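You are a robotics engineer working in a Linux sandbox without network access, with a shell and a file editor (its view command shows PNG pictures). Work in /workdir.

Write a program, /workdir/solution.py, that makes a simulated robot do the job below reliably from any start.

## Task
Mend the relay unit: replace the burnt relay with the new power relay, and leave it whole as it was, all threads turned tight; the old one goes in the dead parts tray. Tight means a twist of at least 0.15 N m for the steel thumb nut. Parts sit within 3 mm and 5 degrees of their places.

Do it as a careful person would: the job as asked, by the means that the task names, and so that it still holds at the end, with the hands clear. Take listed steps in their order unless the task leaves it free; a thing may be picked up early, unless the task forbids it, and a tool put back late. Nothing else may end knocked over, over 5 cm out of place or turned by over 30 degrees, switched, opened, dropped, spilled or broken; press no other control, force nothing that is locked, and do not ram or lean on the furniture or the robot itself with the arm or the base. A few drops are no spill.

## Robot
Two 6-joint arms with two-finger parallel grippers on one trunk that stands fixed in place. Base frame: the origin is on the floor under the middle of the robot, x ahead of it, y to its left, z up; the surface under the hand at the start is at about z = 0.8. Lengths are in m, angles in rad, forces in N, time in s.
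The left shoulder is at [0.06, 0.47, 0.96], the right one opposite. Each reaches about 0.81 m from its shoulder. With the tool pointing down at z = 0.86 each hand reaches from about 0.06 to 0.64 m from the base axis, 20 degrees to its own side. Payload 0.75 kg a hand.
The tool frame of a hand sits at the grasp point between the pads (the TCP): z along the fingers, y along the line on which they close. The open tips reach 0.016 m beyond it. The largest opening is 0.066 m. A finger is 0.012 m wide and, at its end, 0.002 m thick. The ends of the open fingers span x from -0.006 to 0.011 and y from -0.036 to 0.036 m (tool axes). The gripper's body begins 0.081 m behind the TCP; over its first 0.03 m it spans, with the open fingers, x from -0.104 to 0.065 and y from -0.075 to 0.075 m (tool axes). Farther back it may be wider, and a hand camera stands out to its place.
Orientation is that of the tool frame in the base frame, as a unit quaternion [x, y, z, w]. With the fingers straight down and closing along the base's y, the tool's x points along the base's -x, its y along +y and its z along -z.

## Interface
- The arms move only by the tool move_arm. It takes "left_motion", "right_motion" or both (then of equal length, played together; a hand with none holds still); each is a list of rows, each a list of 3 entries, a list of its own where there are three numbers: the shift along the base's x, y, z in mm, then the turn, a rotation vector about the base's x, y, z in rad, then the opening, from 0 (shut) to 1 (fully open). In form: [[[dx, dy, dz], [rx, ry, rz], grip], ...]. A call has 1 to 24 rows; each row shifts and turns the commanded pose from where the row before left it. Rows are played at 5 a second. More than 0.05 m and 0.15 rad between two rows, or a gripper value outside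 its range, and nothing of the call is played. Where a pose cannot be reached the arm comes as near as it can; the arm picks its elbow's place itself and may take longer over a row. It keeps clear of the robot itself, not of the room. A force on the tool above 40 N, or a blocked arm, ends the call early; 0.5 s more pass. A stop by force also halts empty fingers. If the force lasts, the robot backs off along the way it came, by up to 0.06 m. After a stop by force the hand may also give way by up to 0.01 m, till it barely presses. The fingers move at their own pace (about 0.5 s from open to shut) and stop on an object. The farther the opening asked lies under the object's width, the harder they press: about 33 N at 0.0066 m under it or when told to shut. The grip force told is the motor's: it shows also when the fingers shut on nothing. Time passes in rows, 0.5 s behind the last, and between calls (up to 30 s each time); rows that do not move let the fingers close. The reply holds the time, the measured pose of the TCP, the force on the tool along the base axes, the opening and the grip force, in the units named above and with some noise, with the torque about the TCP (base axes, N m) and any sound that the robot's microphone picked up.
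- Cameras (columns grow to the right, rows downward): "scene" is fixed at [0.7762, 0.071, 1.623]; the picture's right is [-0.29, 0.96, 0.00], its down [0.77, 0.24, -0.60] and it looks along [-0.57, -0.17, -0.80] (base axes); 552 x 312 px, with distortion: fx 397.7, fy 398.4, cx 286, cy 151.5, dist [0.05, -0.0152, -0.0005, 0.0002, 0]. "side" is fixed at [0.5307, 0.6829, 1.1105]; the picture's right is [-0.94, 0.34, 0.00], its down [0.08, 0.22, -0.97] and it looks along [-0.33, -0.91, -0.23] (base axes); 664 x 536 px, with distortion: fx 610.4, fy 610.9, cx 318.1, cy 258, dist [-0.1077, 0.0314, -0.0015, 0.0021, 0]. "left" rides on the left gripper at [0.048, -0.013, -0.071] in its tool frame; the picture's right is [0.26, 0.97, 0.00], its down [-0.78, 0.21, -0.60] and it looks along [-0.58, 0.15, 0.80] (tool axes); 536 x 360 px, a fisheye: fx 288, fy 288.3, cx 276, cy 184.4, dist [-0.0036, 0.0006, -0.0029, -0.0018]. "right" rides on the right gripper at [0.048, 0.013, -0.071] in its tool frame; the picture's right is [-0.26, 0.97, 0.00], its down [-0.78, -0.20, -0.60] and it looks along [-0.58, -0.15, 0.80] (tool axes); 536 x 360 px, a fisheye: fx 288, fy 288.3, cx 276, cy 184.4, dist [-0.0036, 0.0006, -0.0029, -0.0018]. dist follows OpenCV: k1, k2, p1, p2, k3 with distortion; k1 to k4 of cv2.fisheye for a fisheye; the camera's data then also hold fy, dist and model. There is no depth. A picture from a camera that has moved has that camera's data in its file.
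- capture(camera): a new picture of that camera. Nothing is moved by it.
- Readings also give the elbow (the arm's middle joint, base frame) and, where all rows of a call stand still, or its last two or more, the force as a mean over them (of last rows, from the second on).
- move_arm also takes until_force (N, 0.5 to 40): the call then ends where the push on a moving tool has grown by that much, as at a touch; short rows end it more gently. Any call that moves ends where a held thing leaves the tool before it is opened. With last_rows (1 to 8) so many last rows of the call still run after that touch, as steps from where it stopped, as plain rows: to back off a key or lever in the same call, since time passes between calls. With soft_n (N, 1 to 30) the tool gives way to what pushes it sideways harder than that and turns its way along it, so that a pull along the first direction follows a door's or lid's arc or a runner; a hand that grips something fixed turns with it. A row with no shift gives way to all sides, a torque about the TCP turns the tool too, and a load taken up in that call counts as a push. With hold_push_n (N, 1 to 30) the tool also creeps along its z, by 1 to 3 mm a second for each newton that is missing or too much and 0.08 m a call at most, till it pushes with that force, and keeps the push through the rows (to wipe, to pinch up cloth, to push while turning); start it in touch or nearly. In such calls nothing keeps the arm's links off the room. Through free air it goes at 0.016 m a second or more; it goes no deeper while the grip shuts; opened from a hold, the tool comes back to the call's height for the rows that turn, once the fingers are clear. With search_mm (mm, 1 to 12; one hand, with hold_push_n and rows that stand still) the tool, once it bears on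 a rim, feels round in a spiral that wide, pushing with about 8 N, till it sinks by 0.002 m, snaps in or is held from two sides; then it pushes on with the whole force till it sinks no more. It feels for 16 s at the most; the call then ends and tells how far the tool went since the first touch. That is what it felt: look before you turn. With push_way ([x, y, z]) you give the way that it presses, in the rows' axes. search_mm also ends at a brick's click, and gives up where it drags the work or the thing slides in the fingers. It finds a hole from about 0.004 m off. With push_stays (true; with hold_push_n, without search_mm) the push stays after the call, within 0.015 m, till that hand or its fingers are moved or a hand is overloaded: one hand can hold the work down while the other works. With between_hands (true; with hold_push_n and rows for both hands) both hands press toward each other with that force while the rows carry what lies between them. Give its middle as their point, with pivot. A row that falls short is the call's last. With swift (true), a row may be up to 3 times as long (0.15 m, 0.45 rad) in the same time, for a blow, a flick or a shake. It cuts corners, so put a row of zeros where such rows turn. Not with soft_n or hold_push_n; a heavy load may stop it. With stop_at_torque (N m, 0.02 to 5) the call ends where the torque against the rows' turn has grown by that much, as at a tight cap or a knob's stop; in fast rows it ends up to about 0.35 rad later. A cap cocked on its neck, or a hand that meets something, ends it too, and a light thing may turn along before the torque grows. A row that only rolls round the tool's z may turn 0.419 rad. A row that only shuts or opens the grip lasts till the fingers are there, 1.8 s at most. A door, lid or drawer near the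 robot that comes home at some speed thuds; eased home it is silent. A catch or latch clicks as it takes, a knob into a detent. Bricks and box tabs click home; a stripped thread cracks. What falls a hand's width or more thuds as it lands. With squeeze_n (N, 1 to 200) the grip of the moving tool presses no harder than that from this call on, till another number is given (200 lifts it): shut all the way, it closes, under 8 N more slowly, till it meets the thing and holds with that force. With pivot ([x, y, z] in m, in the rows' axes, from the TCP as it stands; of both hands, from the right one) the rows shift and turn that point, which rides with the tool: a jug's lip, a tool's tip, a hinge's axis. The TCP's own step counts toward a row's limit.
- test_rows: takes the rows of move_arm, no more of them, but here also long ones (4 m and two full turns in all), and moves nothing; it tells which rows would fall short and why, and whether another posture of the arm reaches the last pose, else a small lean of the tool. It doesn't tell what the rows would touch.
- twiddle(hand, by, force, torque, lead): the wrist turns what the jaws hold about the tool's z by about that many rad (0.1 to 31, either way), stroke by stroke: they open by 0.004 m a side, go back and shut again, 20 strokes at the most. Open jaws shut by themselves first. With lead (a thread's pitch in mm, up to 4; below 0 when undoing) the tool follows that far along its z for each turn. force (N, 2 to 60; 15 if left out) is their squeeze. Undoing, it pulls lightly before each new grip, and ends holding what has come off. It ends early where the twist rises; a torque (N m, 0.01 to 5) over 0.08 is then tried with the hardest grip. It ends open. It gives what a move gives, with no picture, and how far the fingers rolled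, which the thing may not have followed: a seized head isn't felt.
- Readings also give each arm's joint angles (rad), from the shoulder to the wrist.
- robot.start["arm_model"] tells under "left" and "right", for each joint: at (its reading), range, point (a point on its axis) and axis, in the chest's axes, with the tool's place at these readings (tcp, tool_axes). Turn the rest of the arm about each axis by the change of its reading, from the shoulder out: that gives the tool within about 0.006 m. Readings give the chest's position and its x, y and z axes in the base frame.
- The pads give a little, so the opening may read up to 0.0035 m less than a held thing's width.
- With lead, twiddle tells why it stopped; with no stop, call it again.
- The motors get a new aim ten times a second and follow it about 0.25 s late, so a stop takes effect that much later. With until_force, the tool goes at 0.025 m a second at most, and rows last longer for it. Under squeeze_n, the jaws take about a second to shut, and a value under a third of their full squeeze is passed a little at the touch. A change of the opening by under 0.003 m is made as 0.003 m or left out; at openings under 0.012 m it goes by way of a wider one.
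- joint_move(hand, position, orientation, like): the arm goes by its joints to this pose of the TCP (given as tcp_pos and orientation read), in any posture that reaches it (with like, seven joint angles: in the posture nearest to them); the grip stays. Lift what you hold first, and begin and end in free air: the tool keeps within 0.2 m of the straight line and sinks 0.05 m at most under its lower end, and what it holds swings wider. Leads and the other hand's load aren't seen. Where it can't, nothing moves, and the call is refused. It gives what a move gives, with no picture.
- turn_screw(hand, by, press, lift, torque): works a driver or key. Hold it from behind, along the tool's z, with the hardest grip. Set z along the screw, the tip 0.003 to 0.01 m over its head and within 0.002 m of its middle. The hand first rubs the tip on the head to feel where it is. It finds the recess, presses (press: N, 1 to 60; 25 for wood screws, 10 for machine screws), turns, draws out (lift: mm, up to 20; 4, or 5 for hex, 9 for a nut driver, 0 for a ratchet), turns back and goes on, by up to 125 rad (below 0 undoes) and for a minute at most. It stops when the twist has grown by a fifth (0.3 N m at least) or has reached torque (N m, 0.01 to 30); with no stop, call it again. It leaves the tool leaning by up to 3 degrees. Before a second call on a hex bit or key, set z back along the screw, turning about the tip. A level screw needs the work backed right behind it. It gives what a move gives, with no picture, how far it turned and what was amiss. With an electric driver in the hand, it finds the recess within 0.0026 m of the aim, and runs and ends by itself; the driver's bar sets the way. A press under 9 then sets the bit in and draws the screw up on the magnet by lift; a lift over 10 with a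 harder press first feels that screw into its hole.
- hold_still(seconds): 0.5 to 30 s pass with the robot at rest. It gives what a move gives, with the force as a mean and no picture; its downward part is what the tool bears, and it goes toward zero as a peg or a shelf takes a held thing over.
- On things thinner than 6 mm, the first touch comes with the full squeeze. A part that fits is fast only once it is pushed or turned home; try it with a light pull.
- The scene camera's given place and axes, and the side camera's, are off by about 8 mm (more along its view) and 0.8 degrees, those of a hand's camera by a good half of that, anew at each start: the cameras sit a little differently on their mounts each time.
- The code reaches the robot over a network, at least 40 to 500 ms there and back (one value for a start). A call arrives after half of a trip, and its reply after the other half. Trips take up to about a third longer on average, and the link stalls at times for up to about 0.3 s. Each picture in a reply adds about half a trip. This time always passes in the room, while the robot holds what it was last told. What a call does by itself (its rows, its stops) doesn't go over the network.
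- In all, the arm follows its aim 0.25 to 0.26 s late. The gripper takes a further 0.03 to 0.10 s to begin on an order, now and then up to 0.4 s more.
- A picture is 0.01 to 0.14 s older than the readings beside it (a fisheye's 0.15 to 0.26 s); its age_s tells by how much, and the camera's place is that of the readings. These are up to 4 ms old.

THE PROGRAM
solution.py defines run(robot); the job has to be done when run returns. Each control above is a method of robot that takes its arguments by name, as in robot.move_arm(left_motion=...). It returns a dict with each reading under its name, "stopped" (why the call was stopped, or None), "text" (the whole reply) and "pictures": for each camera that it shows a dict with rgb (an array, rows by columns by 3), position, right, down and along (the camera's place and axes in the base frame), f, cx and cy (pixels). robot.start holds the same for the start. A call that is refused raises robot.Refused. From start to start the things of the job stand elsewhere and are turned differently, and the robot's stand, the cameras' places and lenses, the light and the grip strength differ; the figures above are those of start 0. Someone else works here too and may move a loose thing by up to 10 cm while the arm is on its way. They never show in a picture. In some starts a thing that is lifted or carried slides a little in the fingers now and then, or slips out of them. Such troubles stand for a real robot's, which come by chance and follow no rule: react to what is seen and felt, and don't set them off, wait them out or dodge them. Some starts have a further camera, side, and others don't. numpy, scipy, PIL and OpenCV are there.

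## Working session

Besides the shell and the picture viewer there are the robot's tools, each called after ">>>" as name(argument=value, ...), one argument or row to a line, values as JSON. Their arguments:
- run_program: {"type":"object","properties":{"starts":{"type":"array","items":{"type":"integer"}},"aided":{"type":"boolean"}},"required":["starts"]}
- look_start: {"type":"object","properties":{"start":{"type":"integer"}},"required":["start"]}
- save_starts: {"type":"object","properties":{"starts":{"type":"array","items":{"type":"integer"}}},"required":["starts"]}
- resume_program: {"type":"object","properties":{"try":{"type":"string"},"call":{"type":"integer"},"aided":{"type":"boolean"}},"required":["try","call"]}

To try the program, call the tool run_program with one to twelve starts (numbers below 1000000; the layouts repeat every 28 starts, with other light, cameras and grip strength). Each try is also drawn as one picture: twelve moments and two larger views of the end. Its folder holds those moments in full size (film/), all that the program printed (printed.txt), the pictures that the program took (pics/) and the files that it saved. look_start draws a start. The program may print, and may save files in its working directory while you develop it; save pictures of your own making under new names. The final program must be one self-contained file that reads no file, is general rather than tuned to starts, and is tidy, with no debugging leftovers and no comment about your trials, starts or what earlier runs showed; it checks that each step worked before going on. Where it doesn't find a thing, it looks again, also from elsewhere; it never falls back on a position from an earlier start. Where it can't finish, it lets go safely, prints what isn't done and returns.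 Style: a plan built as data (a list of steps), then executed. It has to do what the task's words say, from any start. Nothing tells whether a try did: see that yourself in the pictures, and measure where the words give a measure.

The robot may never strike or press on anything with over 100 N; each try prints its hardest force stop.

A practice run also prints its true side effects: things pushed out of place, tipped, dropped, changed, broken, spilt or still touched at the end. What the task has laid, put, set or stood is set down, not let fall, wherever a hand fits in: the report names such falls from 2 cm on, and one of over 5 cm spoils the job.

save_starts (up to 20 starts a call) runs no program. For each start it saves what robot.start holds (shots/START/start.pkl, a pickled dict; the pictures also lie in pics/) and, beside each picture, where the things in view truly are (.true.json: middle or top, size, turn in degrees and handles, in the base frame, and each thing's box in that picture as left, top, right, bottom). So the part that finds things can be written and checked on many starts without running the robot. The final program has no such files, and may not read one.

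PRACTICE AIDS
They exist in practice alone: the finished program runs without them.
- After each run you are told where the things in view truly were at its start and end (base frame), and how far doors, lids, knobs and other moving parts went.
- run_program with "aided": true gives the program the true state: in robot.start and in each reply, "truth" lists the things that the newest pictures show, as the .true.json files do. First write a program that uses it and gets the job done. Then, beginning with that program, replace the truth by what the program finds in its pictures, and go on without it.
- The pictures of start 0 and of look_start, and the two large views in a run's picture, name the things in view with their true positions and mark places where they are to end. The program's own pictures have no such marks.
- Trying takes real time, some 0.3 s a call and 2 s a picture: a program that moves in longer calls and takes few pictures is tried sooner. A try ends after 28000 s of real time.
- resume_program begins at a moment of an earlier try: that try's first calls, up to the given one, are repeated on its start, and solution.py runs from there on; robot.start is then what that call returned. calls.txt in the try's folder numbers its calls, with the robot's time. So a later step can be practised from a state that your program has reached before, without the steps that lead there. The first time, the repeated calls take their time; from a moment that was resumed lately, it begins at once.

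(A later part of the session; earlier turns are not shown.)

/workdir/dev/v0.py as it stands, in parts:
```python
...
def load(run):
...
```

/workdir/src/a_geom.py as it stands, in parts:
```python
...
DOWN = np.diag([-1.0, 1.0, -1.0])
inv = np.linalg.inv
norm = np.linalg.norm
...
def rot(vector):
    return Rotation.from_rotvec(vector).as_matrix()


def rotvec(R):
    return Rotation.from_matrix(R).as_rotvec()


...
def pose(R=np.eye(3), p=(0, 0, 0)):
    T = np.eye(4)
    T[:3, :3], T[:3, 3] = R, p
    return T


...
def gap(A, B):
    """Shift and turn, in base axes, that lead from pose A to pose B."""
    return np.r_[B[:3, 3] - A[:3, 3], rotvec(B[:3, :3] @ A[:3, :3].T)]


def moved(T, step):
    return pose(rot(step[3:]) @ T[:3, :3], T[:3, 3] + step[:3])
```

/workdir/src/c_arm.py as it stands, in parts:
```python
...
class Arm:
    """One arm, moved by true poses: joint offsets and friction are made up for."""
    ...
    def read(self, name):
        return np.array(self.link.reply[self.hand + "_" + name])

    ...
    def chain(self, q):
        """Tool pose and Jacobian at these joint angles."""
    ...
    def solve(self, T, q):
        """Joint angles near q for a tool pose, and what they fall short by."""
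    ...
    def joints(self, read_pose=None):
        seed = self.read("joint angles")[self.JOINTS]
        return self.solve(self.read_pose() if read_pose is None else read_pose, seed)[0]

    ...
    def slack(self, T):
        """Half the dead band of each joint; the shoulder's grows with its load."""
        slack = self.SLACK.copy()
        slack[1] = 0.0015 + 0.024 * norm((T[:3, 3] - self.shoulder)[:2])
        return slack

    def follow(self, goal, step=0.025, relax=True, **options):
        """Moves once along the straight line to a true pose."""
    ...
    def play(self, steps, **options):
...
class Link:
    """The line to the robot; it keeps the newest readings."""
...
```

```bash
cd /workdir; cat > dev/an10.py <<'E'
import sys,pickle,numpy as np
np.set_printoptions(precision=1, suppress=True, linewidth=200)
D=pickle.load(open(sys.argv[1]+'/o.pkl','rb'))
E=np.array([d[2] for d in D]).reshape(-1,4,6)*1000
print('rms by iteration'); print(np.sqrt((E**2).mean(0)))
for k,i,e,q0,l0,qs,q1,l1,r in D[36:36+int(sys.argv[2])]: print(k,i,e*1000,'want',(qs-q0)*1000,'err',(q1-qs)*1000)
E
python3 dev/an10.py runs/009_start15 24
```

```text
rms by iteration
[[2.3 3.4 4.4 6.4 6.9 4.6]
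 [3.3 3.8 4.1 5.1 3.6 3.7]
 [3.  3.6 3.4 8.2 5.6 3.4]
 [2.1 3.1 2.3 5.9 4.3 3.5]]
0 0 [  0.5   1.5  -8.7 -12.8  -3.1   0.7] want [  90.9 -228.6  576.1  -43.8 -472.9  170.5] err [  4.9  16.7   1.  -10.5  -8.5   5.8]
0 1 [-0.4  1.   0.   1.2 -3.6  1.5] want [ -4.9 -16.7  -1.   10.5   8.5  -5.8] err [ 2.8  0.   0.1 -2.5 -3.1  1.7]
0 2 [ 0.2  1.6  0.5  7.2 -3.8  1.7] want [-2.8 -0.  -0.1  2.5  3.1 -1.7] err [ 1.2 -0.9  0.3  0.9 -7.6 -0.2]
0 3 [ 0.7 -1.9  0.4 -6.6 -3.2 -2.9] want [-1.2  0.9 -0.3 -0.9  7.6  0.3] err [-0.5 -1.8  1.5 -6.7  4.   2.9]
1 0 [-1.7 -1.4 -1.1 -4.1  5.  -1.7] want [ -1.7 -12.4  14.6   6.5   1.2  -2.3] err [ 0.6 -2.9  7.8  1.6  1.4  2. ]
1 1 [ 0.6 -2.  -0.9 -6.3 -0.9 -1.9] want [-0.6  2.9 -7.8 -1.6 -1.4 -2. ] err [-1.4 -0.9  4.3 -4.4  1.4  0.9]
1 2 [-0.6  0.  -1.5 -4.4  1.   0.2] want [ 1.4  1.  -4.3  4.4 -1.4 -0.9] err [ 1.7  2.6  0.5 -1.8  1.2  1.6]
1 3 [-0.4  0.4 -1.1 -2.4  0.9  0.3] want [-1.7 -2.5 -0.5  1.8 -1.2 -1.6] err [ 1.4  2.8 -1.2 -0.7  1.   1.1]
2 0 [ 0.  -0.2  2.5  3.4 -3.2 -3.1] want [ -1.   15.2 -29.9  -4.3  20.3  -4.6] err [ 0.2 -4.8  0.2 -1.   0.2  3.3]
2 1 [-0.1 -0.7 -1.1 -4.7  0.9  2.6] want [-0.2  4.8 -0.1  1.  -0.3 -3.3] err [ 0.1  1.5  1.2 -1.7  1.6 -2.5]
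2 2 [ 0.2  1.8  1.2  7.5  2.6 -0.7] want [-0.1 -1.4 -1.2  1.7 -1.6  2.5] err [-0.8  2.5 -7.9  6.5  0.7 -0.7]
2 3 [ 0.9  1.6  1.3  7.3 -3.4 -0.9] want [ 0.8 -2.5  7.9 -6.5 -0.7  0.7] err [-0.2  0.8 -5.2  1.3 -3.6  0.8]
3 0 [ 1.4 -0.9 -1.8 -1.9 11.7  5.2] want [-110.3  247.4 -462.4  -65.7  362.5 -281.9] err [ -5.6  12.2 -16.7   6.9  12.4 -11.5]
3 1 [ 3.1 -0.9 -3.3 -1.2 -0.7 -2.1] want [  5.6 -12.1  16.5  -6.9 -12.3  11.5] err [-4.8  7.5 -2.7 -1.3 -4.8 -2.4]
3 2 [-0.7  1.1 -3.  -1.6  5.6  3.6] want [ 4.8 -7.5  2.7  1.3  4.8  2.4] err [ 1.2  6.3 -1.6  3.2 -0.  -1.9]
3 3 [ 1.1  1.2  1.4  3.1 -8.5 -1.5] want [-1.2 -6.3  1.7 -3.1 -0.   1.9] err [ 1.5  2.1 -8.4 -4.3 -1.3  2.6]
4 0 [-0.8 -0.8  3.1  2.9 -1.1 -0.8] want [ 10.4  52.4 -92.8  -4.4  53.5  14.5] err [-0.2 -9.4  7.1  1.2 -0.4  0.9]
4 1 [ 1.8  0.7 -1.7 -1.  -4.9  3.3] want [ 0.2  9.5 -7.2 -1.2  0.5 -0.9] err [ 0.   7.1 -7.3 -4.6 -2.8 -3.7]
4 2 [-0.7 -0.2 -0.7 -5.3  6.6 -1.6] want [-0.  -7.1  7.3  4.6  2.8  3.7] err [  0.2   8.4 -13.1   1.4  13.2   0.2]
4 3 [ 0.8  0.1 -5.5 -3.1 -1.1  1. ] want [ -0.2  -8.4  13.1  -1.4 -13.2  -0.2] err [  0.1  -0.3  19.5  -2.5 -17.6   1.1]
5 0 [-0.5 -1.2 -1.9 -7.4  6.9  3.2] want [  3.4 -15.9   9.7   4.   -2.3  -2.3] err [-0.9  2.8  1.4  0.2  5.3 -4.7]
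5 1 [-0.3  0.7  0.7  2.9 -2.5  6.1] want [ 0.9 -2.8 -1.4 -0.2 -5.3  4.7] err [ 1.3 -3.7  4.4 -0.2 -5.1 -4.2]
5 2 [-1.1 -0.5  1.  -3.   2.6 -4.4] want [-1.3  3.7 -4.4  0.2  5.1  4.2] err [ 0.8 -0.3 -2.7  0.1  7.6  4.3]
5 3 [-0.6 -1.1  0.  -4.9  2.4 -6.5] want [-0.8  0.4  2.6 -0.1 -7.6 -4.3] err [-0.1 -0.3  0.8 -1.2  5.6  5.5]
```

```bash
cd /workdir; cat > dev/e2.py <<'E'
def camera_pose(d):
    return pose(rot(rotvec(np.array([d['right'],d['down'],d['along']]).T)),d['position'])
def run(robot):
    import pickle,os
    L=Link(robot); A=Arm(L,'right'); B=Arm(L,'left'); rng=np.random.default_rng(0); out=[]
    B.follow(pose(DOWN,[0.3,0.33,1.08]))
    for j,steps in ((5,[40]+[2]*12+[6]*6+[12]*6+[25]*6+[60]*4),(0,[30]+[0.7]*14+[3]*8+[7]*6+[20]*6)):
        A.follow(pose(DOWN,[0.42,-0.42,1.02])); qc=A.joints()+A.lag
        for s in steps:
            a=A.chain(qc)[0]; qc=qc.copy(); qc[j]+=s/1000
            A.play([gap(a,A.chain(qc)[0]),np.zeros(6)]); out.append((j,s,qc,A.joints(),L.reply))
    pickle.dump(out,open('o.pkl','wb'))
E
cat src/a_geom.py src/c_arm.py dev/e2.py > solution.py
```

```text
(no output)
```

>>> run_program(
  starts=[15],
  aided=true,
)

```text
start 15: the program ran to its end; ended at 83 s after 73 calls; force stops 0; side effects: none; picture: runs/010_start15/film.png
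truly, at the start (base frame, m): relay unit middle [0.322, -0.112, 0.849], turned -100.0 degrees; unit cover middle [0.322, -0.112, 0.864], turned -100.0 degrees; power relay middle [0.36, -0.317, 0.833], turned -83.0 degrees; steel thumb nut middle [0.346, -0.046, 0.892], turned -100.0 degrees; steel thumb nut middle [0.321, -0.183, 0.892], turned -100.0 degrees; dead parts tray top [0.37, 0.101, 0.804], turned -103.0 degrees; dead parts tray middle [0.37, 0.101, 0.812], turned -103.0 degrees; relay holder middle [0.358, -0.318, 0.814], turned -83.0 degrees; jumper board middle [0.567, -0.033, 0.811], turned -73.0 degrees; edge connector adapter middle [0.55, -0.099, 0.804], turned -95.0 degrees; chip tester power switch middle [0.567, 0.294, 0.845], slid to 0.0 (shut 0.0, open 0.012); tin signal modulator middle [0.578, -0.243, 0.813], turned -98.0 degrees; 20-pin memory chip marked 006 middle [0.554, -0.15, 0.805], turned -102.0 degrees; printer port bracket middle [0.627, -0.022, 0.813], turned -82.0 degrees; clear relay middle [0.598, -0.108, 0.812], turned -83.0 degrees; 20-pin memory chip marked 005 middle [0.564, -0.151, 0.805], turned -112.0 degrees
truly, at the end (base frame, m): relay unit middle [0.322, -0.112, 0.849], turned -100.0 degrees; unit cover middle [0.322, -0.112, 0.864], turned -100.0 degrees; power relay middle [0.36, -0.317, 0.833], turned -83.0 degrees; steel thumb nut middle [0.346, -0.046, 0.892], turned -100.0 degrees; steel thumb nut middle [0.321, -0.183, 0.892], turned -100.0 degrees; dead parts tray top [0.37, 0.101, 0.804], turned -103.0 degrees; relay holder middle [0.358, -0.318, 0.814], turned -83.0 degrees; cell contact slider middle [0.55, -0.509, 0.839], slid to 0.0 (shut 0.0, open 0.007); tin signal modulator middle [0.578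, -0.243, 0.813], turned -98.0 degrees; red wire middle [0.581, -0.267, 0.803]; blue wire middle [0.59, -0.281, 0.804]; orange wire middle [0.589, -0.266, 0.805]; black wire middle [0.602, -0.284, 0.808]; black wire middle [0.6, -0.272, 0.807]; 20-pin memory chip marked 006 middle [0.554, -0.15, 0.805], turned -102.0 degrees; nylon socket middle [0.623, -0.224, 0.809], turned -88.0 degrees
truly, parts that move: chip tester power switch slides from 0 (shut) to 12 (open) mm: 0 at the start, 0 to 0 on the way, 0 at the end; chip tester test key slides from 0 (shut) to 2 (open) mm: -0 at the start, -0 to -0 on the way, -0 at the end; test socket lid turns from 0 (shut) to 105 (open) degrees: -0 at the start, -0 to -0 on the way, -0 at the end; cell contact slider slides from 0 (shut) to 7 (open) mm: 0 at the start, 0 to 0 on the way, 0 at the end
```

```bash
cd /workdir; python3 -c "
import pickle,numpy as np
np.set_printoptions(precision=1, suppress=True, linewidth=200)
D=pickle.load(open('runs/010_start15/o.pkl','rb')); p=None
for j,s,qc,q,r in D:
    print(j,s,'moved %.1f'%((q-p)[j]*1000) if p is not None else '','lag',((qc-q)*1000).round().astype(int)); p=q
"
```

```text
5 40  lag [  6   3 -10  -5   1  10]
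5 2 moved -0.0 lag [ 6  2 -9 -5  0 12]
5 2 moved 0.0 lag [ 6  2 -9 -5  0 14]
5 2 moved 2.0 lag [ 6  2 -9 -5  0 14]
5 2 moved 7.1 lag [ 5  3 -9 -3  0  9]
5 2 moved 2.0 lag [ 5  3 -9 -3  0  9]
5 2 moved 0.0 lag [ 5  3 -9 -3  0 11]
5 2 moved -0.0 lag [ 5  2 -9 -3  0 13]
5 2 moved 1.6 lag [ 5  3 -9 -6 -4 13]
5 2 moved -0.0 lag [  5   3 -11  -7   3  15]
5 2 moved 5.1 lag [  6   3 -10  -7   3  12]
5 2 moved 0.0 lag [  6   3 -10  -7   3  14]
5 2 moved 0.0 lag [  6   3 -10  -7   3  16]
5 6 moved 12.9 lag [  5   3 -10  -5   2   9]
5 6 moved 0.0 lag [  5   3 -10  -5   2  15]
5 6 moved 11.6 lag [ 4  3 -9 -3  1  9]
5 6 moved 2.5 lag [ 5  1 -8 -8 -4 13]
5 6 moved 7.9 lag [ 5  2 -8 -7  0 11]
5 6 moved 4.8 lag [ 5  2 -8 -5 -1 12]
5 12 moved 14.4 lag [ 4  2 -7 -3 -1 10]
5 12 moved 12.5 lag [ 4  1 -7 -2 -2  9]
5 12 moved 17.3 lag [ 5  1 -6 -2 -2  4]
5 12 moved 3.2 lag [  5   3 -10  -6   6  13]
5 12 moved 16.5 lag [ 5  3 -9 -5  6  8]
5 12 moved 12.3 lag [ 5  2 -9 -5  2  8]
5 25 moved 20.4 lag [ 4  2 -9 -4  2 12]
5 25 moved 25.5 lag [ 3  2 -8 -1  3 12]
5 25 moved 25.4 lag [ 4  2 -9 -1  3 12]
5 25 moved 31.7 lag [ 3  2 -8  0  3  5]
5 25 moved 14.9 lag [ 3  2 -9 -5  1 15]
5 25 moved 28.7 lag [ 3  2 -9 -3  0 11]
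5 60 moved 59.4 lag [ 3  2 -8 -1  0 12]
5 60 moved 59.2 lag [ 3  2 -8  0 -1 13]
5 60 moved 63.8 lag [  3   3 -10   1   1   9]
5 60 moved 58.3 lag [ 5  2 -8  0 -1 11]
0 30 moved 27.0 lag [ 6  0 -4 -3  1  3]
0 0.7 moved 0.2 lag [ 6  1 -5 -3  3  3]
0 0.7 moved 0.0 lag [ 7  1 -5 -3  3  3]
0 0.7 moved 1.4 lag [ 6  1 -5 -2 -1  3]
0 0.7 moved 0.2 lag [ 7  1 -4 -2 -2  3]
0 0.7 moved 3.9 lag [ 3  1 -4 -2 -2  3]
0 0.7 moved 0.3 lag [ 4  1 -3 -2 -3  3]
0 0.7 moved 1.1 lag [ 3  0 -3 -2 -3  4]
0 0.7 moved 0.0 lag [ 4  0 -3 -2 -3  4]
0 0.7 moved 1.1 lag [ 4  0 -3 -2 -3  5]
0 0.7 moved 0.3 lag [ 4  0 -3 -2 -3  5]
0 0.7 moved 1.1 lag [ 4  0 -2 -2 -3  3]
0 0.7 moved 0.0 lag [ 4  0 -2 -2 -4  3]
0 0.7 moved 0.8 lag [ 4  2 -4 -1 -2  3]
0 0.7 moved 0.2 lag [ 5  1 -3 -1 -2  2]
0 3 moved 3.3 lag [ 5 -1 -2 -1  3  1]
0 3 moved 2.2 lag [ 5  0 -2 -4 -3  3]
0 3 moved 0.0 lag [ 8  0 -2 -4 -4  3]
0 3 moved 4.0 lag [ 7 -1 -1 -5  0  3]
0 3 moved 7.4 lag [ 3  0 -1 -1 -2  2]
0 3 moved 0.7 lag [ 5  1 -3 -1  0  3]
0 3 moved 7.0 lag [ 1  1 -3 -1  0 -4]
0 3 moved 2.0 lag [ 2  1 -3  1 -1 -3]
0 7 moved 4.3 lag [ 5  0 -1 -3 -1 -2]
0 7 moved 5.0 lag [ 7  1 -2 -6 -2 -3]
0 7 moved 8.7 lag [ 5  0  0 -5  2 -2]
0 7 moved 8.5 lag [ 4  0  0 -1  1 -3]
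0 7 moved 5.2 lag [ 6  0  0 -6 -2  3]
0 7 moved 4.9 lag [ 8 -1  1 -6 -5  4]
0 20 moved 25.0 lag [ 3  0  0 -2 -4  2]
0 20 moved 16.9 lag [ 6 -1  1 -6 -3  4]
0 20 moved 23.4 lag [ 2 -1  3 -2 -4  2]
0 20 moved 14.8 lag [ 8  0  0 -5 -6  6]
0 20 moved 17.4 lag [10  0  2 -8 -3  9]
0 20 moved 27.9 lag [ 2 -1  2 -2 -3  6]
```

```bash
cd /workdir; cat > dev/e2.py <<'E'
def camera_pose(d):
    return pose(rot(rotvec(np.array([d['right'],d['down'],d['along']]).T)),d['position'])
def run(robot):
    import pickle,os
    L=Link(robot); A=Arm(L,'right'); B=Arm(L,'left'); rng=np.random.default_rng(0); out=[]
    B.follow(pose(DOWN,[0.3,0.33,1.08]))
    A.follow(pose(DOWN,[0.40,-0.42,1.02]))
    C=A.chain(A.joints()+A.lag)[0]
    def mv(tag,*steps):
        nonlocal C
        A.play(list(steps)+[np.zeros(6)])
        for s in steps: C=moved(C,np.array(s))
        out.append((tag,C,A.tool,A.solve(C,A.joints())[0],A.joints(),L.reply))
    d=np.array([0.5,1,-0.3,0,0,0])/1000
    for s in [12]+[0.5]*10+[1.3]*8+[3.7]*8: mv('t%g'%s,d*s)
    mv('back',-d*70)
    d=np.array([0.5,1,-0.3,2,3,5])/1000
    mv('pre',d*20)
    for s in (8,8,8,11,14,9.3,20,12.7): mv('-',-d*s); mv('ret %g'%s,d*s)
    for k in range(3):
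        e=np.zeros(6); e[3+k]=0.001
        mv('r%d'%k,e*30)
        for i in range(14): mv('r%d'%k,e*2.5)
    pickle.dump(out,open('o.pkl','wb'))
E
cat src/a_geom.py src/c_arm.py dev/e2.py > solution.py
```

```text
(no output)
```

>>> run_program(
  starts=[15],
  aided=true,
)

```text
start 15: the program ran to its end; ended at 101 s after 92 calls; force stops 0; side effects: none; picture: runs/011_start15/film.png
truly, at the start (base frame, m): relay unit middle [0.322, -0.112, 0.849], turned -100.0 degrees; unit cover middle [0.322, -0.112, 0.864], turned -100.0 degrees; power relay middle [0.36, -0.317, 0.833], turned -83.0 degrees; steel thumb nut middle [0.346, -0.046, 0.892], turned -100.0 degrees; steel thumb nut middle [0.321, -0.183, 0.892], turned -100.0 degrees; dead parts tray top [0.37, 0.101, 0.804], turned -103.0 degrees; dead parts tray middle [0.37, 0.101, 0.812], turned -103.0 degrees; relay holder middle [0.358, -0.318, 0.814], turned -83.0 degrees; jumper board middle [0.567, -0.033, 0.811], turned -73.0 degrees; edge connector adapter middle [0.55, -0.099, 0.804], turned -95.0 degrees; chip tester power switch middle [0.567, 0.294, 0.845], slid to 0.0 (shut 0.0, open 0.012); tin signal modulator middle [0.578, -0.243, 0.813], turned -98.0 degrees; 20-pin memory chip marked 006 middle [0.554, -0.15, 0.805], turned -102.0 degrees; printer port bracket middle [0.627, -0.022, 0.813], turned -82.0 degrees; clear relay middle [0.598, -0.108, 0.812], turned -83.0 degrees; 20-pin memory chip marked 005 middle [0.564, -0.151, 0.805], turned -112.0 degrees
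truly, at the end (base frame, m): relay unit middle [0.322, -0.112, 0.849], turned -100.0 degrees; unit cover middle [0.322, -0.112, 0.864], turned -100.0 degrees; power relay middle [0.36, -0.317, 0.833], turned -83.0 degrees; steel thumb nut middle [0.346, -0.046, 0.892], turned -100.0 degrees; steel thumb nut middle [0.321, -0.183, 0.892], turned -100.0 degrees; dead parts tray top [0.37, 0.101, 0.804], turned -103.0 degrees; relay holder middle [0.358, -0.318, 0.814], turned -83.0 degrees; cell contact slider middle [0.55, -0.509, 0.839], slid to 0.0 (shut 0.0, open 0.007); cell tester load key middle [0.568, -0.559, 0.828], slid to -0.0 (shut 0.0, open 0.002); cell tester middle [0.58, -0.535, 0.821], turned -90.0 degrees; blue wire middle [0.59, -0.281, 0.804]; red wire middle [0.581, -0.267, 0.803]; black wire middle [0.602, -0.284, 0.808]; orange wire middle [0.589, -0.266, 0.805]; tin signal modulator middle [0.578, -0.243, 0.813], turned -98.0 degrees; black wire middle [0.6, -0.272, 0.807]
truly, parts that move: chip tester power switch slides from 0 (shut) to 12 (open) mm: 0 at the start, 0 to 0 on the way, 0 at the end; chip tester test key slides from 0 (shut) to 2 (open) mm: -0 at the start, -0 to -0 on the way, -0 at the end; test socket lid turns from 0 (shut) to 105 (open) degrees: -0 at the start, -0 to -0 on the way, -0 at the end; cell contact slider slides from 0 (shut) to 7 (open) mm: 0 at the start, 0 to 0 on the way, 0 at the end; cell tester load key slides from 0 (shut) to 2 (open) mm: -0 at the start, -0 to -0 on the way, -0 at the end
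```

```bash
cd /workdir; python3 -c "
import pickle,numpy as np,sys
exec(open('src/a_geom.py').read())
np.set_printoptions(precision=1, suppress=True, linewidth=200)
D=pickle.load(open('runs/011_start15/o.pkl','rb')); p=None
for t,C,T,qc,q,r in D:
    if t!='-': print(t,(gap(T,C)*1000),((qc-q)*1000).round().astype(int), (gap(D[0][2],T)[3:]*1000).round().astype(int) if t[0]=='r' else '')
"
```

```text
t12 [  4.3   2.9   3.3  -1.7 -15.7  -1. ] [  9   4 -16  -4  -3  10] 
t0.5 [  4.4   3.4   2.9  -1.7 -13.7  -1. ] [ 10   6 -17  -4  -2  11] 
t0.5 [  4.1   3.3   2.   -1.7 -11.8   1. ] [  9   7 -15  -4  -3   9] 
t0.5 [  4.3   3.8   1.7  -1.7 -11.8   1. ] [ 11   8 -15  -4  -4  10] 
t0.5 [ 4.3  4.2  1.5 -1.7 -9.8  1. ] [ 12   9 -16  -3  -3  11] 
t0.5 [ 4.5  3.5  1.1 -1.7 -9.8  1. ] [ 10  10 -15  -3  -4   9] 
t0.5 [  4.5   3.9   1.5  -1.7 -11.8   1. ] [ 11   9 -15  -4  -5  10] 
t0.5 [ 4.6  4.3  1.2 -1.7 -9.8  1. ] [ 12  10 -17  -3  -3  11] 
t0.5 [  4.9   3.5   1.2  -1.7 -11.8   1. ] [  9  10 -16  -4  -5   9] 
t0.5 [  4.1   3.6   1.3  -1.7 -11.8   1. ] [ 10   7 -13  -4  -5  10] 
t0.5 [ 3.9  4.   1.3 -1.7 -9.8  1. ] [ 11   8 -14  -3  -3  11] 
t1.3 [  4.4   4.2   1.9  -1.7 -13.8   1. ] [ 12   7 -15  -4  -5  11] 
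t1.3 [  4.8   3.6   1.5  -1.7 -13.8   1. ] [ 10   8 -15  -4  -6   9] 
t1.3 [  5.2   3.6   1.5  -1.7 -11.8   1. ] [  9  11 -18  -4  -4   9] 
t1.3 [  5.4   3.1   1.8  -1.7 -11.8   1. ] [  8  11 -19  -4  -3   7] 
t1.3 [  4.9   2.7   1.3  -1.7 -11.8   1. ] [  7   9 -16  -4  -5   7] 
t1.3 [  5.    2.4   1.6  -1.7 -11.8   1. ] [  6   9 -17  -4  -4   6] 
t1.3 [  4.7   3.4   1.6  -1.7 -11.8   1. ] [  9   9 -17  -4  -4   9] 
t1.3 [  4.7   4.3   1.9  -1.7 -13.8   1. ] [ 11   8 -17  -4  -5  11] 
t3.7 [  4.3   4.1   1.3  -1.7 -13.8   1. ] [ 11   7 -14  -5  -7  11] 
t3.7 [  4.1   3.9   2.1  -1.7 -11.8   1. ] [ 10   8 -17  -4  -2  10] 
t3.7 [  4.3   3.5   2.9  -1.7 -13.8   1. ] [  9   6 -18  -5  -2   9] 
t3.7 [  4.1   3.8   2.2  -1.7 -13.8   1. ] [ 10   6 -16  -5  -4  10] 
t3.7 [  4.6   4.5   2.6  -1.7 -13.8   1. ] [ 11   8 -19  -5  -2  11] 
t3.7 [  4.1   4.2   1.7  -1.7 -11.7  -1. ] [ 10   8 -17  -5  -3  12] 
t3.7 [  4.4   4.6   2.7  -1.7 -13.7   1. ] [ 11   8 -19  -5  -1  11] 
t3.7 [  4.2   4.    2.7   0.3 -13.8   1. ] [  9   7 -18  -3  -2   8] 
back [-1.8 -1.   2.5 -3.7 -7.8  1. ] [  0 -12   5  -5  -1   0] 
pre [ 4.   1.8  2.  -1.4 -9.6  2.7] [  5   7 -15  -3  -1   3] 
ret 8 [ 3.8  3.8  1.8 -1.3 -7.8 10.7] [ 11   9 -17  -2   1   0] [41 52 88]
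ret 8 [  3.1   4.1   2.   -5.2 -11.9   6.8] [ 14   4 -12  -6  -3   8] [45 56 92]
ret 8 [ 2.4  3.2  1.9 -3.3 -9.8  6.7] [ 11   2 -10  -4  -2   5] [43 54 92]
ret 11 [ 2.8  4.1  2.2 -3.2 -9.9 10.7] [ 13   4 -13  -4  -1   3] [43 54 88]
ret 14 [ 3.8  4.3  1.5 -1.2 -9.7  8.7] [ 12   8 -15  -2  -3   4] [41 54 90]
ret 9.3 [ 4.2  4.1  2.  -1.3 -7.8  8.7] [ 11  10 -19  -2   1   3] [41 52 90]
ret 20 [ 5.5  4.8  2.4 -3.3 -7.8  8.8] [ 14  14 -26  -4   4   6] [43 52 90]
ret 12.7 [ 6.4  3.5  2.8  0.8 -9.6  8.6] [  8  15 -28  -1   3   0] [39 54 90]
r0 [  5.8   0.7   2.6   0.5 -12.9  -2.7] [  1   9 -20  -1  -2   3] [ 69  56 102]
r0 [  5.6   0.9   2.4   2.9 -12.8  -4.7] [  0   9 -19   2  -3   4] [ 69  56 104]
r0 [  4.9   1.    2.3  -4.7 -11.3  -4.4] [  4   8 -18  -5  -1   9] [ 79  54 104]
r0 [  4.8   1.    2.2  -2.2 -11.3  -4.4] [  3   7 -17  -3  -2   8] [ 79  54 104]
r0 [  4.6   1.    2.    0.3 -11.3  -4.4] [  2   7 -15  -1  -3   6] [ 79  54 104]
r0 [  4.6   0.2   1.8  -3.2 -11.6  -4.2] [  1   7 -15  -4  -4   6] [ 85  54 103]
r0 [  4.4   0.3   1.6  -0.7 -11.6  -4.2] [  0   6 -13  -2  -5   4] [ 85  54 103]
r0 [  4.2   0.9   1.4   1.8 -11.6  -4.3] [  1   5 -12   1  -6   4] [ 85  54 103]
r0 [  4.    0.7   1.2  -3.7 -10.   -3.9] [  3   6 -12  -4  -4   7] [ 93  52 103]
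r0 [  3.9   0.8   1.1  -1.2 -10.   -3.9] [  2   6 -11  -2  -5   6] [ 93  52 103]
r0 [  3.8   0.8   1.    1.3 -10.   -3.9] [  1   5 -10   1  -6   4] [ 93  52 103]
r0 [ 3.   0.3  1.2 -2.4 -6.3 -3.6] [  2   5 -11  -3  -1   5] [ 99  48 103]
r0 [ 2.9  0.4  1.2  0.1 -6.3 -3.6] [  0   5 -10   0  -1   4] [ 99  48 103]
r0 [ 2.8  0.4  1.1  2.6 -6.3 -3.6] [-1  4 -9  2 -2  2] [ 99  48 103]
r0 [ 2.6  0.1  0.9 -5.  -6.8 -3.4] [ 3  4 -8 -5 -3  7] [109  48 103]
r1 [  4.1   0.2   1.6  -3.4 -10.6  -7.2] [  2   5 -13  -4  -4   9] [109  82 105]
r1 [ 3.9  0.3  1.5 -3.4 -8.1 -7.2] [  2   6 -14  -3  -2   9] [109  82 105]
r1 [ 3.7  0.3  1.4 -3.6 -3.6 -7.1] [  2   9 -16  -3   3  10] [109  80 105]
r1 [ 3.6  0.   2.  -7.1 -9.6 -3.5] [  3   5 -14  -7  -1   8] [113  88 101]
r1 [ 3.6  0.1  1.7 -7.3 -5.  -5.3] [  3   8 -16  -7   3  10] [113  86 103]
r1 [ 3.5  0.8  1.6 -7.  -6.6 -3.6] [  5   7 -15  -7   1  10] [113  90 101]
r1 [ 3.4  0.8  1.5 -5.  -4.  -3.7] [  4   8 -16  -5   3   9] [111  90 101]
r1 [ 3.6  1.7  1.  -0.7 -9.1 -6.3] [  4   5 -11   0  -5  10] [107  98 103]
r1 [ 3.4  1.7  0.7 -0.7 -6.6 -6.3] [  4   7 -11   0  -3  10] [107  98 103]
r1 [  3.3   1.3   1.4  -4.3 -10.4  -4.4] [  5   4 -10  -4  -4  10] [111 104 101]
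r1 [ 3.1  1.3  1.2 -4.3 -7.9 -4.4] [  5   5 -11  -4  -3  10] [111 104 101]
r1 [ 2.9  1.3  1.1 -4.3 -3.5 -2.3] [  5   7 -13  -4   2   8] [111 102  99]
r1 [ 2.8  1.3  1.  -4.3 -1.  -2.3] [  5   8 -14  -4   4   8] [111 102  99]
r1 [  3.5   1.4   1.7  -3.7 -14.3  -5.2] [ 5  2 -9 -4 -8 10] [111 118 101]
r1 [ 3.4  1.4  1.6 -3.8 -9.9 -5.1] [  5   4 -12  -3  -3  10] [111 116 101]
r2 [  3.8   2.    1.2  -2.8 -12.8   4.6] [  7   5 -11  -4  -6   2] [109 120 122]
r2 [  3.4   2.    1.   -2.7 -12.8   7.1] [ 7  4 -9 -4 -7  0] [109 120 122]
r2 [ 2.9  2.   1.1 -3.3 -8.6  5.8] [  7   5 -10  -4  -3   2] [109 116 126]
r2 [ 2.8  1.9  1.  -3.2 -8.6  8.3] [  7   5 -10  -4  -3  -1] [109 116 126]
r2 [  2.7   1.9   0.9  -3.2 -10.5   8.7] [ 7  3 -8 -4 -5 -1] [109 118 128]
r2 [ 2.5  2.2  0.8 -3.5 -8.4  9.3] [ 8  4 -9 -4 -3 -1] [110 116 130]
r2 [ 2.4  2.2  0.7 -3.5 -8.4 11.8] [ 8  4 -8 -5 -3 -3] [110 116 130]
r2 [ 2.4  2.5  0.7 -2.  -7.8  6.3] [ 8  4 -8 -2 -4  2] [108 116 138]
r2 [ 2.2  2.5  0.4 -2.  -7.8  8.8] [ 8  4 -7 -3 -4 -1] [108 116 138]
r2 [ 2.1  2.4  0.4 -2.  -7.8 11.3] [ 8  3 -6 -3 -4 -3] [108 116 138]
r2 [ 2.1  2.4  0.3 -2.  -7.8 13.8] [ 8  4 -6 -3 -4 -6] [108 116 138]
r2 [  2.7   2.    0.5  -4.5 -11.4   4.1] [ 8  2 -6 -5 -8  4] [110 120 150]
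r2 [ 2.6  2.   0.4 -4.8 -9.3  4.7] [ 8  4 -7 -5 -6  3] [110 118 152]
r2 [ 2.5  2.   0.3 -4.8 -9.3  7.2] [ 8  3 -6 -5 -6  1] [110 118 152]
r2 [ 2.3  2.2  0.3 -4.9 -9.2  7.7] [ 9  3 -6 -6 -6  1] [110 118 154]
```

```bash
cd /workdir; cat > dev/e3.py <<'E'
def camera_pose(d):
    return pose(rot(rotvec(np.array([d['right'],d['down'],d['along']]).T)),d['position'])
def nudge(A,G,mode,share,first):
    q=A.joints(); T,J=A.chain(q+A.offsets); slack=A.slack(T); e=gap(T,G)[:3]; Ji=inv(J)[:,:3]
    if mode==2:
        def resp(c):
            lag=A.lag+Ji@c; return lag-np.clip(lag,-share*slack,share*slack)
        c=np.zeros(3)
        for _ in range(300): c+=0.3*(e-J[:3]@resp(c))
    else:
        dq=np.linalg.solve(J[:3,:3],e); s=np.clip(dq*norm(J[:3,:3],axis=0)/0.0005,-1,1)
        want=np.r_[dq+s*share*slack[:3],0,0,0]
        if not first: want[:3]=np.where((s*A.lag[:3]>share*slack[:3]*0.8),A.lag[:3]+0.7*dq,want[:3])
        d=J@(want-A.lag)
        A.play([d,np.zeros(6)]); A.lag=np.clip(want-(A.joints()-q),-1.5*slack,1.5*slack); return
    A.play([np.r_[c,0,0,0],np.zeros(6)])
    A.lag=np.clip(A.lag+Ji@c-(A.joints()-q),-share*slack,share*slack)
def run(robot):
    import pickle,os
    L=Link(robot); A=Arm(L,'right'); B=Arm(L,'left'); out=[]
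    B.follow(pose(DOWN,[0.3,0.33,1.08]))
    for mode,share in((2,0.6),(2,0.9),(1,0.7)):
      rng=np.random.default_rng(0)
      for P in ([0.33,-0.3,1.0],[0.37,-0.07,0.97]):
        A.follow(pose(DOWN,[P[0],P[1],1.02]))
        for k in range(4):
            G=moved(pose(DOWN,P),np.r_[rng.normal(size=3)*0.02*[1,1,0.3],rng.normal(size=2)*0.02,rng.normal()*0.5])
            A.follow(G,relax=False); E=[gap(G,A.tool)]
            for i in range(7):
                nudge(A,G,mode,share,i==0); E.append(gap(G,A.tool))
            out.append(E)
    pickle.dump(out,open('o.pkl','wb'))
E
cat src/a_geom.py src/c_arm.py dev/e3.py > solution.py
```

```text
(no output)
```

>>> run_program(
  starts=[15],
  aided=true,
)

```text
start 15: the program ran to its end; ended at 240 s after 199 calls; force stops 0; side effects: none; picture: runs/012_start15/film.png
truly, at the start (base frame, m): relay unit middle [0.322, -0.112, 0.849], turned -100.0 degrees; unit cover middle [0.322, -0.112, 0.864], turned -100.0 degrees; power relay middle [0.36, -0.317, 0.833], turned -83.0 degrees; steel thumb nut middle [0.346, -0.046, 0.892], turned -100.0 degrees; steel thumb nut middle [0.321, -0.183, 0.892], turned -100.0 degrees; dead parts tray top [0.37, 0.101, 0.804], turned -103.0 degrees; dead parts tray middle [0.37, 0.101, 0.812], turned -103.0 degrees; relay holder middle [0.358, -0.318, 0.814], turned -83.0 degrees; jumper board middle [0.567, -0.033, 0.811], turned -73.0 degrees; edge connector adapter middle [0.55, -0.099, 0.804], turned -95.0 degrees; chip tester power switch middle [0.567, 0.294, 0.845], slid to 0.0 (shut 0.0, open 0.012); tin signal modulator middle [0.578, -0.243, 0.813], turned -98.0 degrees; 20-pin memory chip marked 006 middle [0.554, -0.15, 0.805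], turned -102.0 degrees; printer port bracket middle [0.627, -0.022, 0.813], turned -82.0 degrees; clear relay middle [0.598, -0.108, 0.812], turned -83.0 degrees; 20-pin memory chip marked 005 middle [0.564, -0.151, 0.805], turned -112.0 degrees
truly, at the end (base frame, m): relay unit middle [0.322, -0.112, 0.849], turned -100.0 degrees; unit cover middle [0.322, -0.112, 0.864], turned -100.0 degrees; power relay middle [0.36, -0.317, 0.833], turned -83.0 degrees; steel thumb nut middle [0.346, -0.046, 0.892], turned -100.0 degrees; steel thumb nut middle [0.321, -0.183, 0.892], turned -100.0 degrees; dead parts tray top [0.37, 0.101, 0.804], turned -103.0 degrees; dead parts tray middle [0.37, 0.101, 0.812], turned -103.0 degrees; edge connector adapter middle [0.55, -0.099, 0.804], turned -95.0 degrees; jumper board middle [0.567, -0.033, 0.811], turned -73.0 degrees; 20-pin memory chip marked 006 middle [0.554, -0.15, 0.805], turned -102.0 degrees; 20-pin memory chip marked 005 middle [0.564, -0.151, 0.805], turned -112.0 degrees; clear relay middle [0.598, -0.108, 0.812], turned -83.0 degrees; 16-pin memory chip middle [0.578, -0.154, 0.805], turned -98.0 degrees; printer port bracket middle [0.627, -0.022, 0.813], turned -82.0 degrees; slot cover middle [0.597, -0.178, 0.805], turned -59.0 degrees; nylon plug middle [0.618, -0.155, 0.808], turned -66.0 degrees
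truly, parts that move: chip tester power switch slides from 0 (shut) to 12 (open) mm: 0 at the start, 0 to 0 on the way, 0 at the end; chip tester test key slides from 0 (shut) to 2 (open) mm: -0 at the start, -0 to -0 on the way, -0 at the end; test socket lid turns from 0 (shut) to 105 (open) degrees: -0 at the start, -0 to -0 on the way, -0 at the end; cell contact slider slides from 0 (shut) to 7 (open) mm: 0 at the start, 0 to 0 on the way, 0 at the end
```

```bash
cd /workdir; python3 -c "
import pickle,numpy as np,sys
np.set_printoptions(precision=1, suppress=True, linewidth=200)
E=np.array(pickle.load(open('runs/012_start15/o.pkl','rb'))).reshape(3,8,8,6)*1000
for e in E:
    print(np.linalg.norm(e[...,:2],axis=2)); print('z',np.sqrt((e[...,2]**2).mean(0)),'rot',np.sqrt((e[...,3:]**2).sum(2).mean(0)))
"
```

```text
[[2.3 4.7 1.1 0.6 0.8 0.7 0.6 0.4]
 [0.3 0.5 0.8 0.7 1.2 0.3 1.4 1. ]
 [1.5 0.9 0.6 1.4 1.1 0.6 0.2 0.3]
 [0.8 0.6 0.7 0.8 0.9 1.3 1.  0.4]
 [2.2 2.6 0.8 1.  1.  1.  1.  0.3]
 [0.8 1.3 1.2 0.4 0.8 0.9 1.2 0.9]
 [1.3 4.2 1.3 1.2 1.  0.9 0.5 0.2]
 [0.3 0.1 0.  0.  0.9 0.3 0.6 0.4]]
z [3.6 2.3 0.7 0.6 0.5 0.8 0.7 0.9] rot [12.7 17.6 17.3 16.5 16.3 16.3 16.8 16.6]
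[[1.8 2.8 0.4 0.3 0.2 0.1 0.1 0.2]
 [1.1 0.7 1.  0.9 0.9 1.5 0.4 0.6]
 [1.2 2.1 1.9 0.9 0.3 0.1 1.2 0.3]
 [0.4 2.1 2.1 0.6 0.2 0.3 0.3 0.2]
 [0.6 0.5 0.5 1.1 0.6 0.7 0.9 0.9]
 [1.3 1.1 1.  1.3 0.5 0.3 0.4 0.3]
 [1.3 0.8 0.4 1.4 0.7 0.9 0.9 0.5]
 [0.6 0.9 0.7 0.9 0.7 0.8 0.2 0.6]]
z [3.  2.2 0.8 0.7 0.5 0.6 0.6 0.7] rot [13.5 17.9 16.5 14.8 16.4 16.8 17.  16.5]
[[3.1 3.3 2.1 1.1 0.8 0.7 0.5 0.3]
 [2.1 0.9 1.5 1.5 0.1 0.2 0.2 0.2]
 [1.3 0.3 0.1 0.5 0.3 0.4 0.4 0.4]
 [2.1 0.6 2.  0.6 1.4 0.7 0.7 0.6]
 [0.6 1.2 1.7 1.2 1.  0.3 0.4 0.6]
 [0.4 1.2 0.9 0.7 0.7 0.6 0.4 0.6]
 [1.  1.6 1.3 0.5 2.7 2.3 1.4 0.5]
 [0.3 0.8 0.9 0.9 0.5 0.4 1.  0.3]]
z [3.4 3.7 2.4 0.9 0.5 0.4 0.3 0.4] rot [14.6 15.3 17.9 19.4 22.  24.2 25.6 28.2]
```

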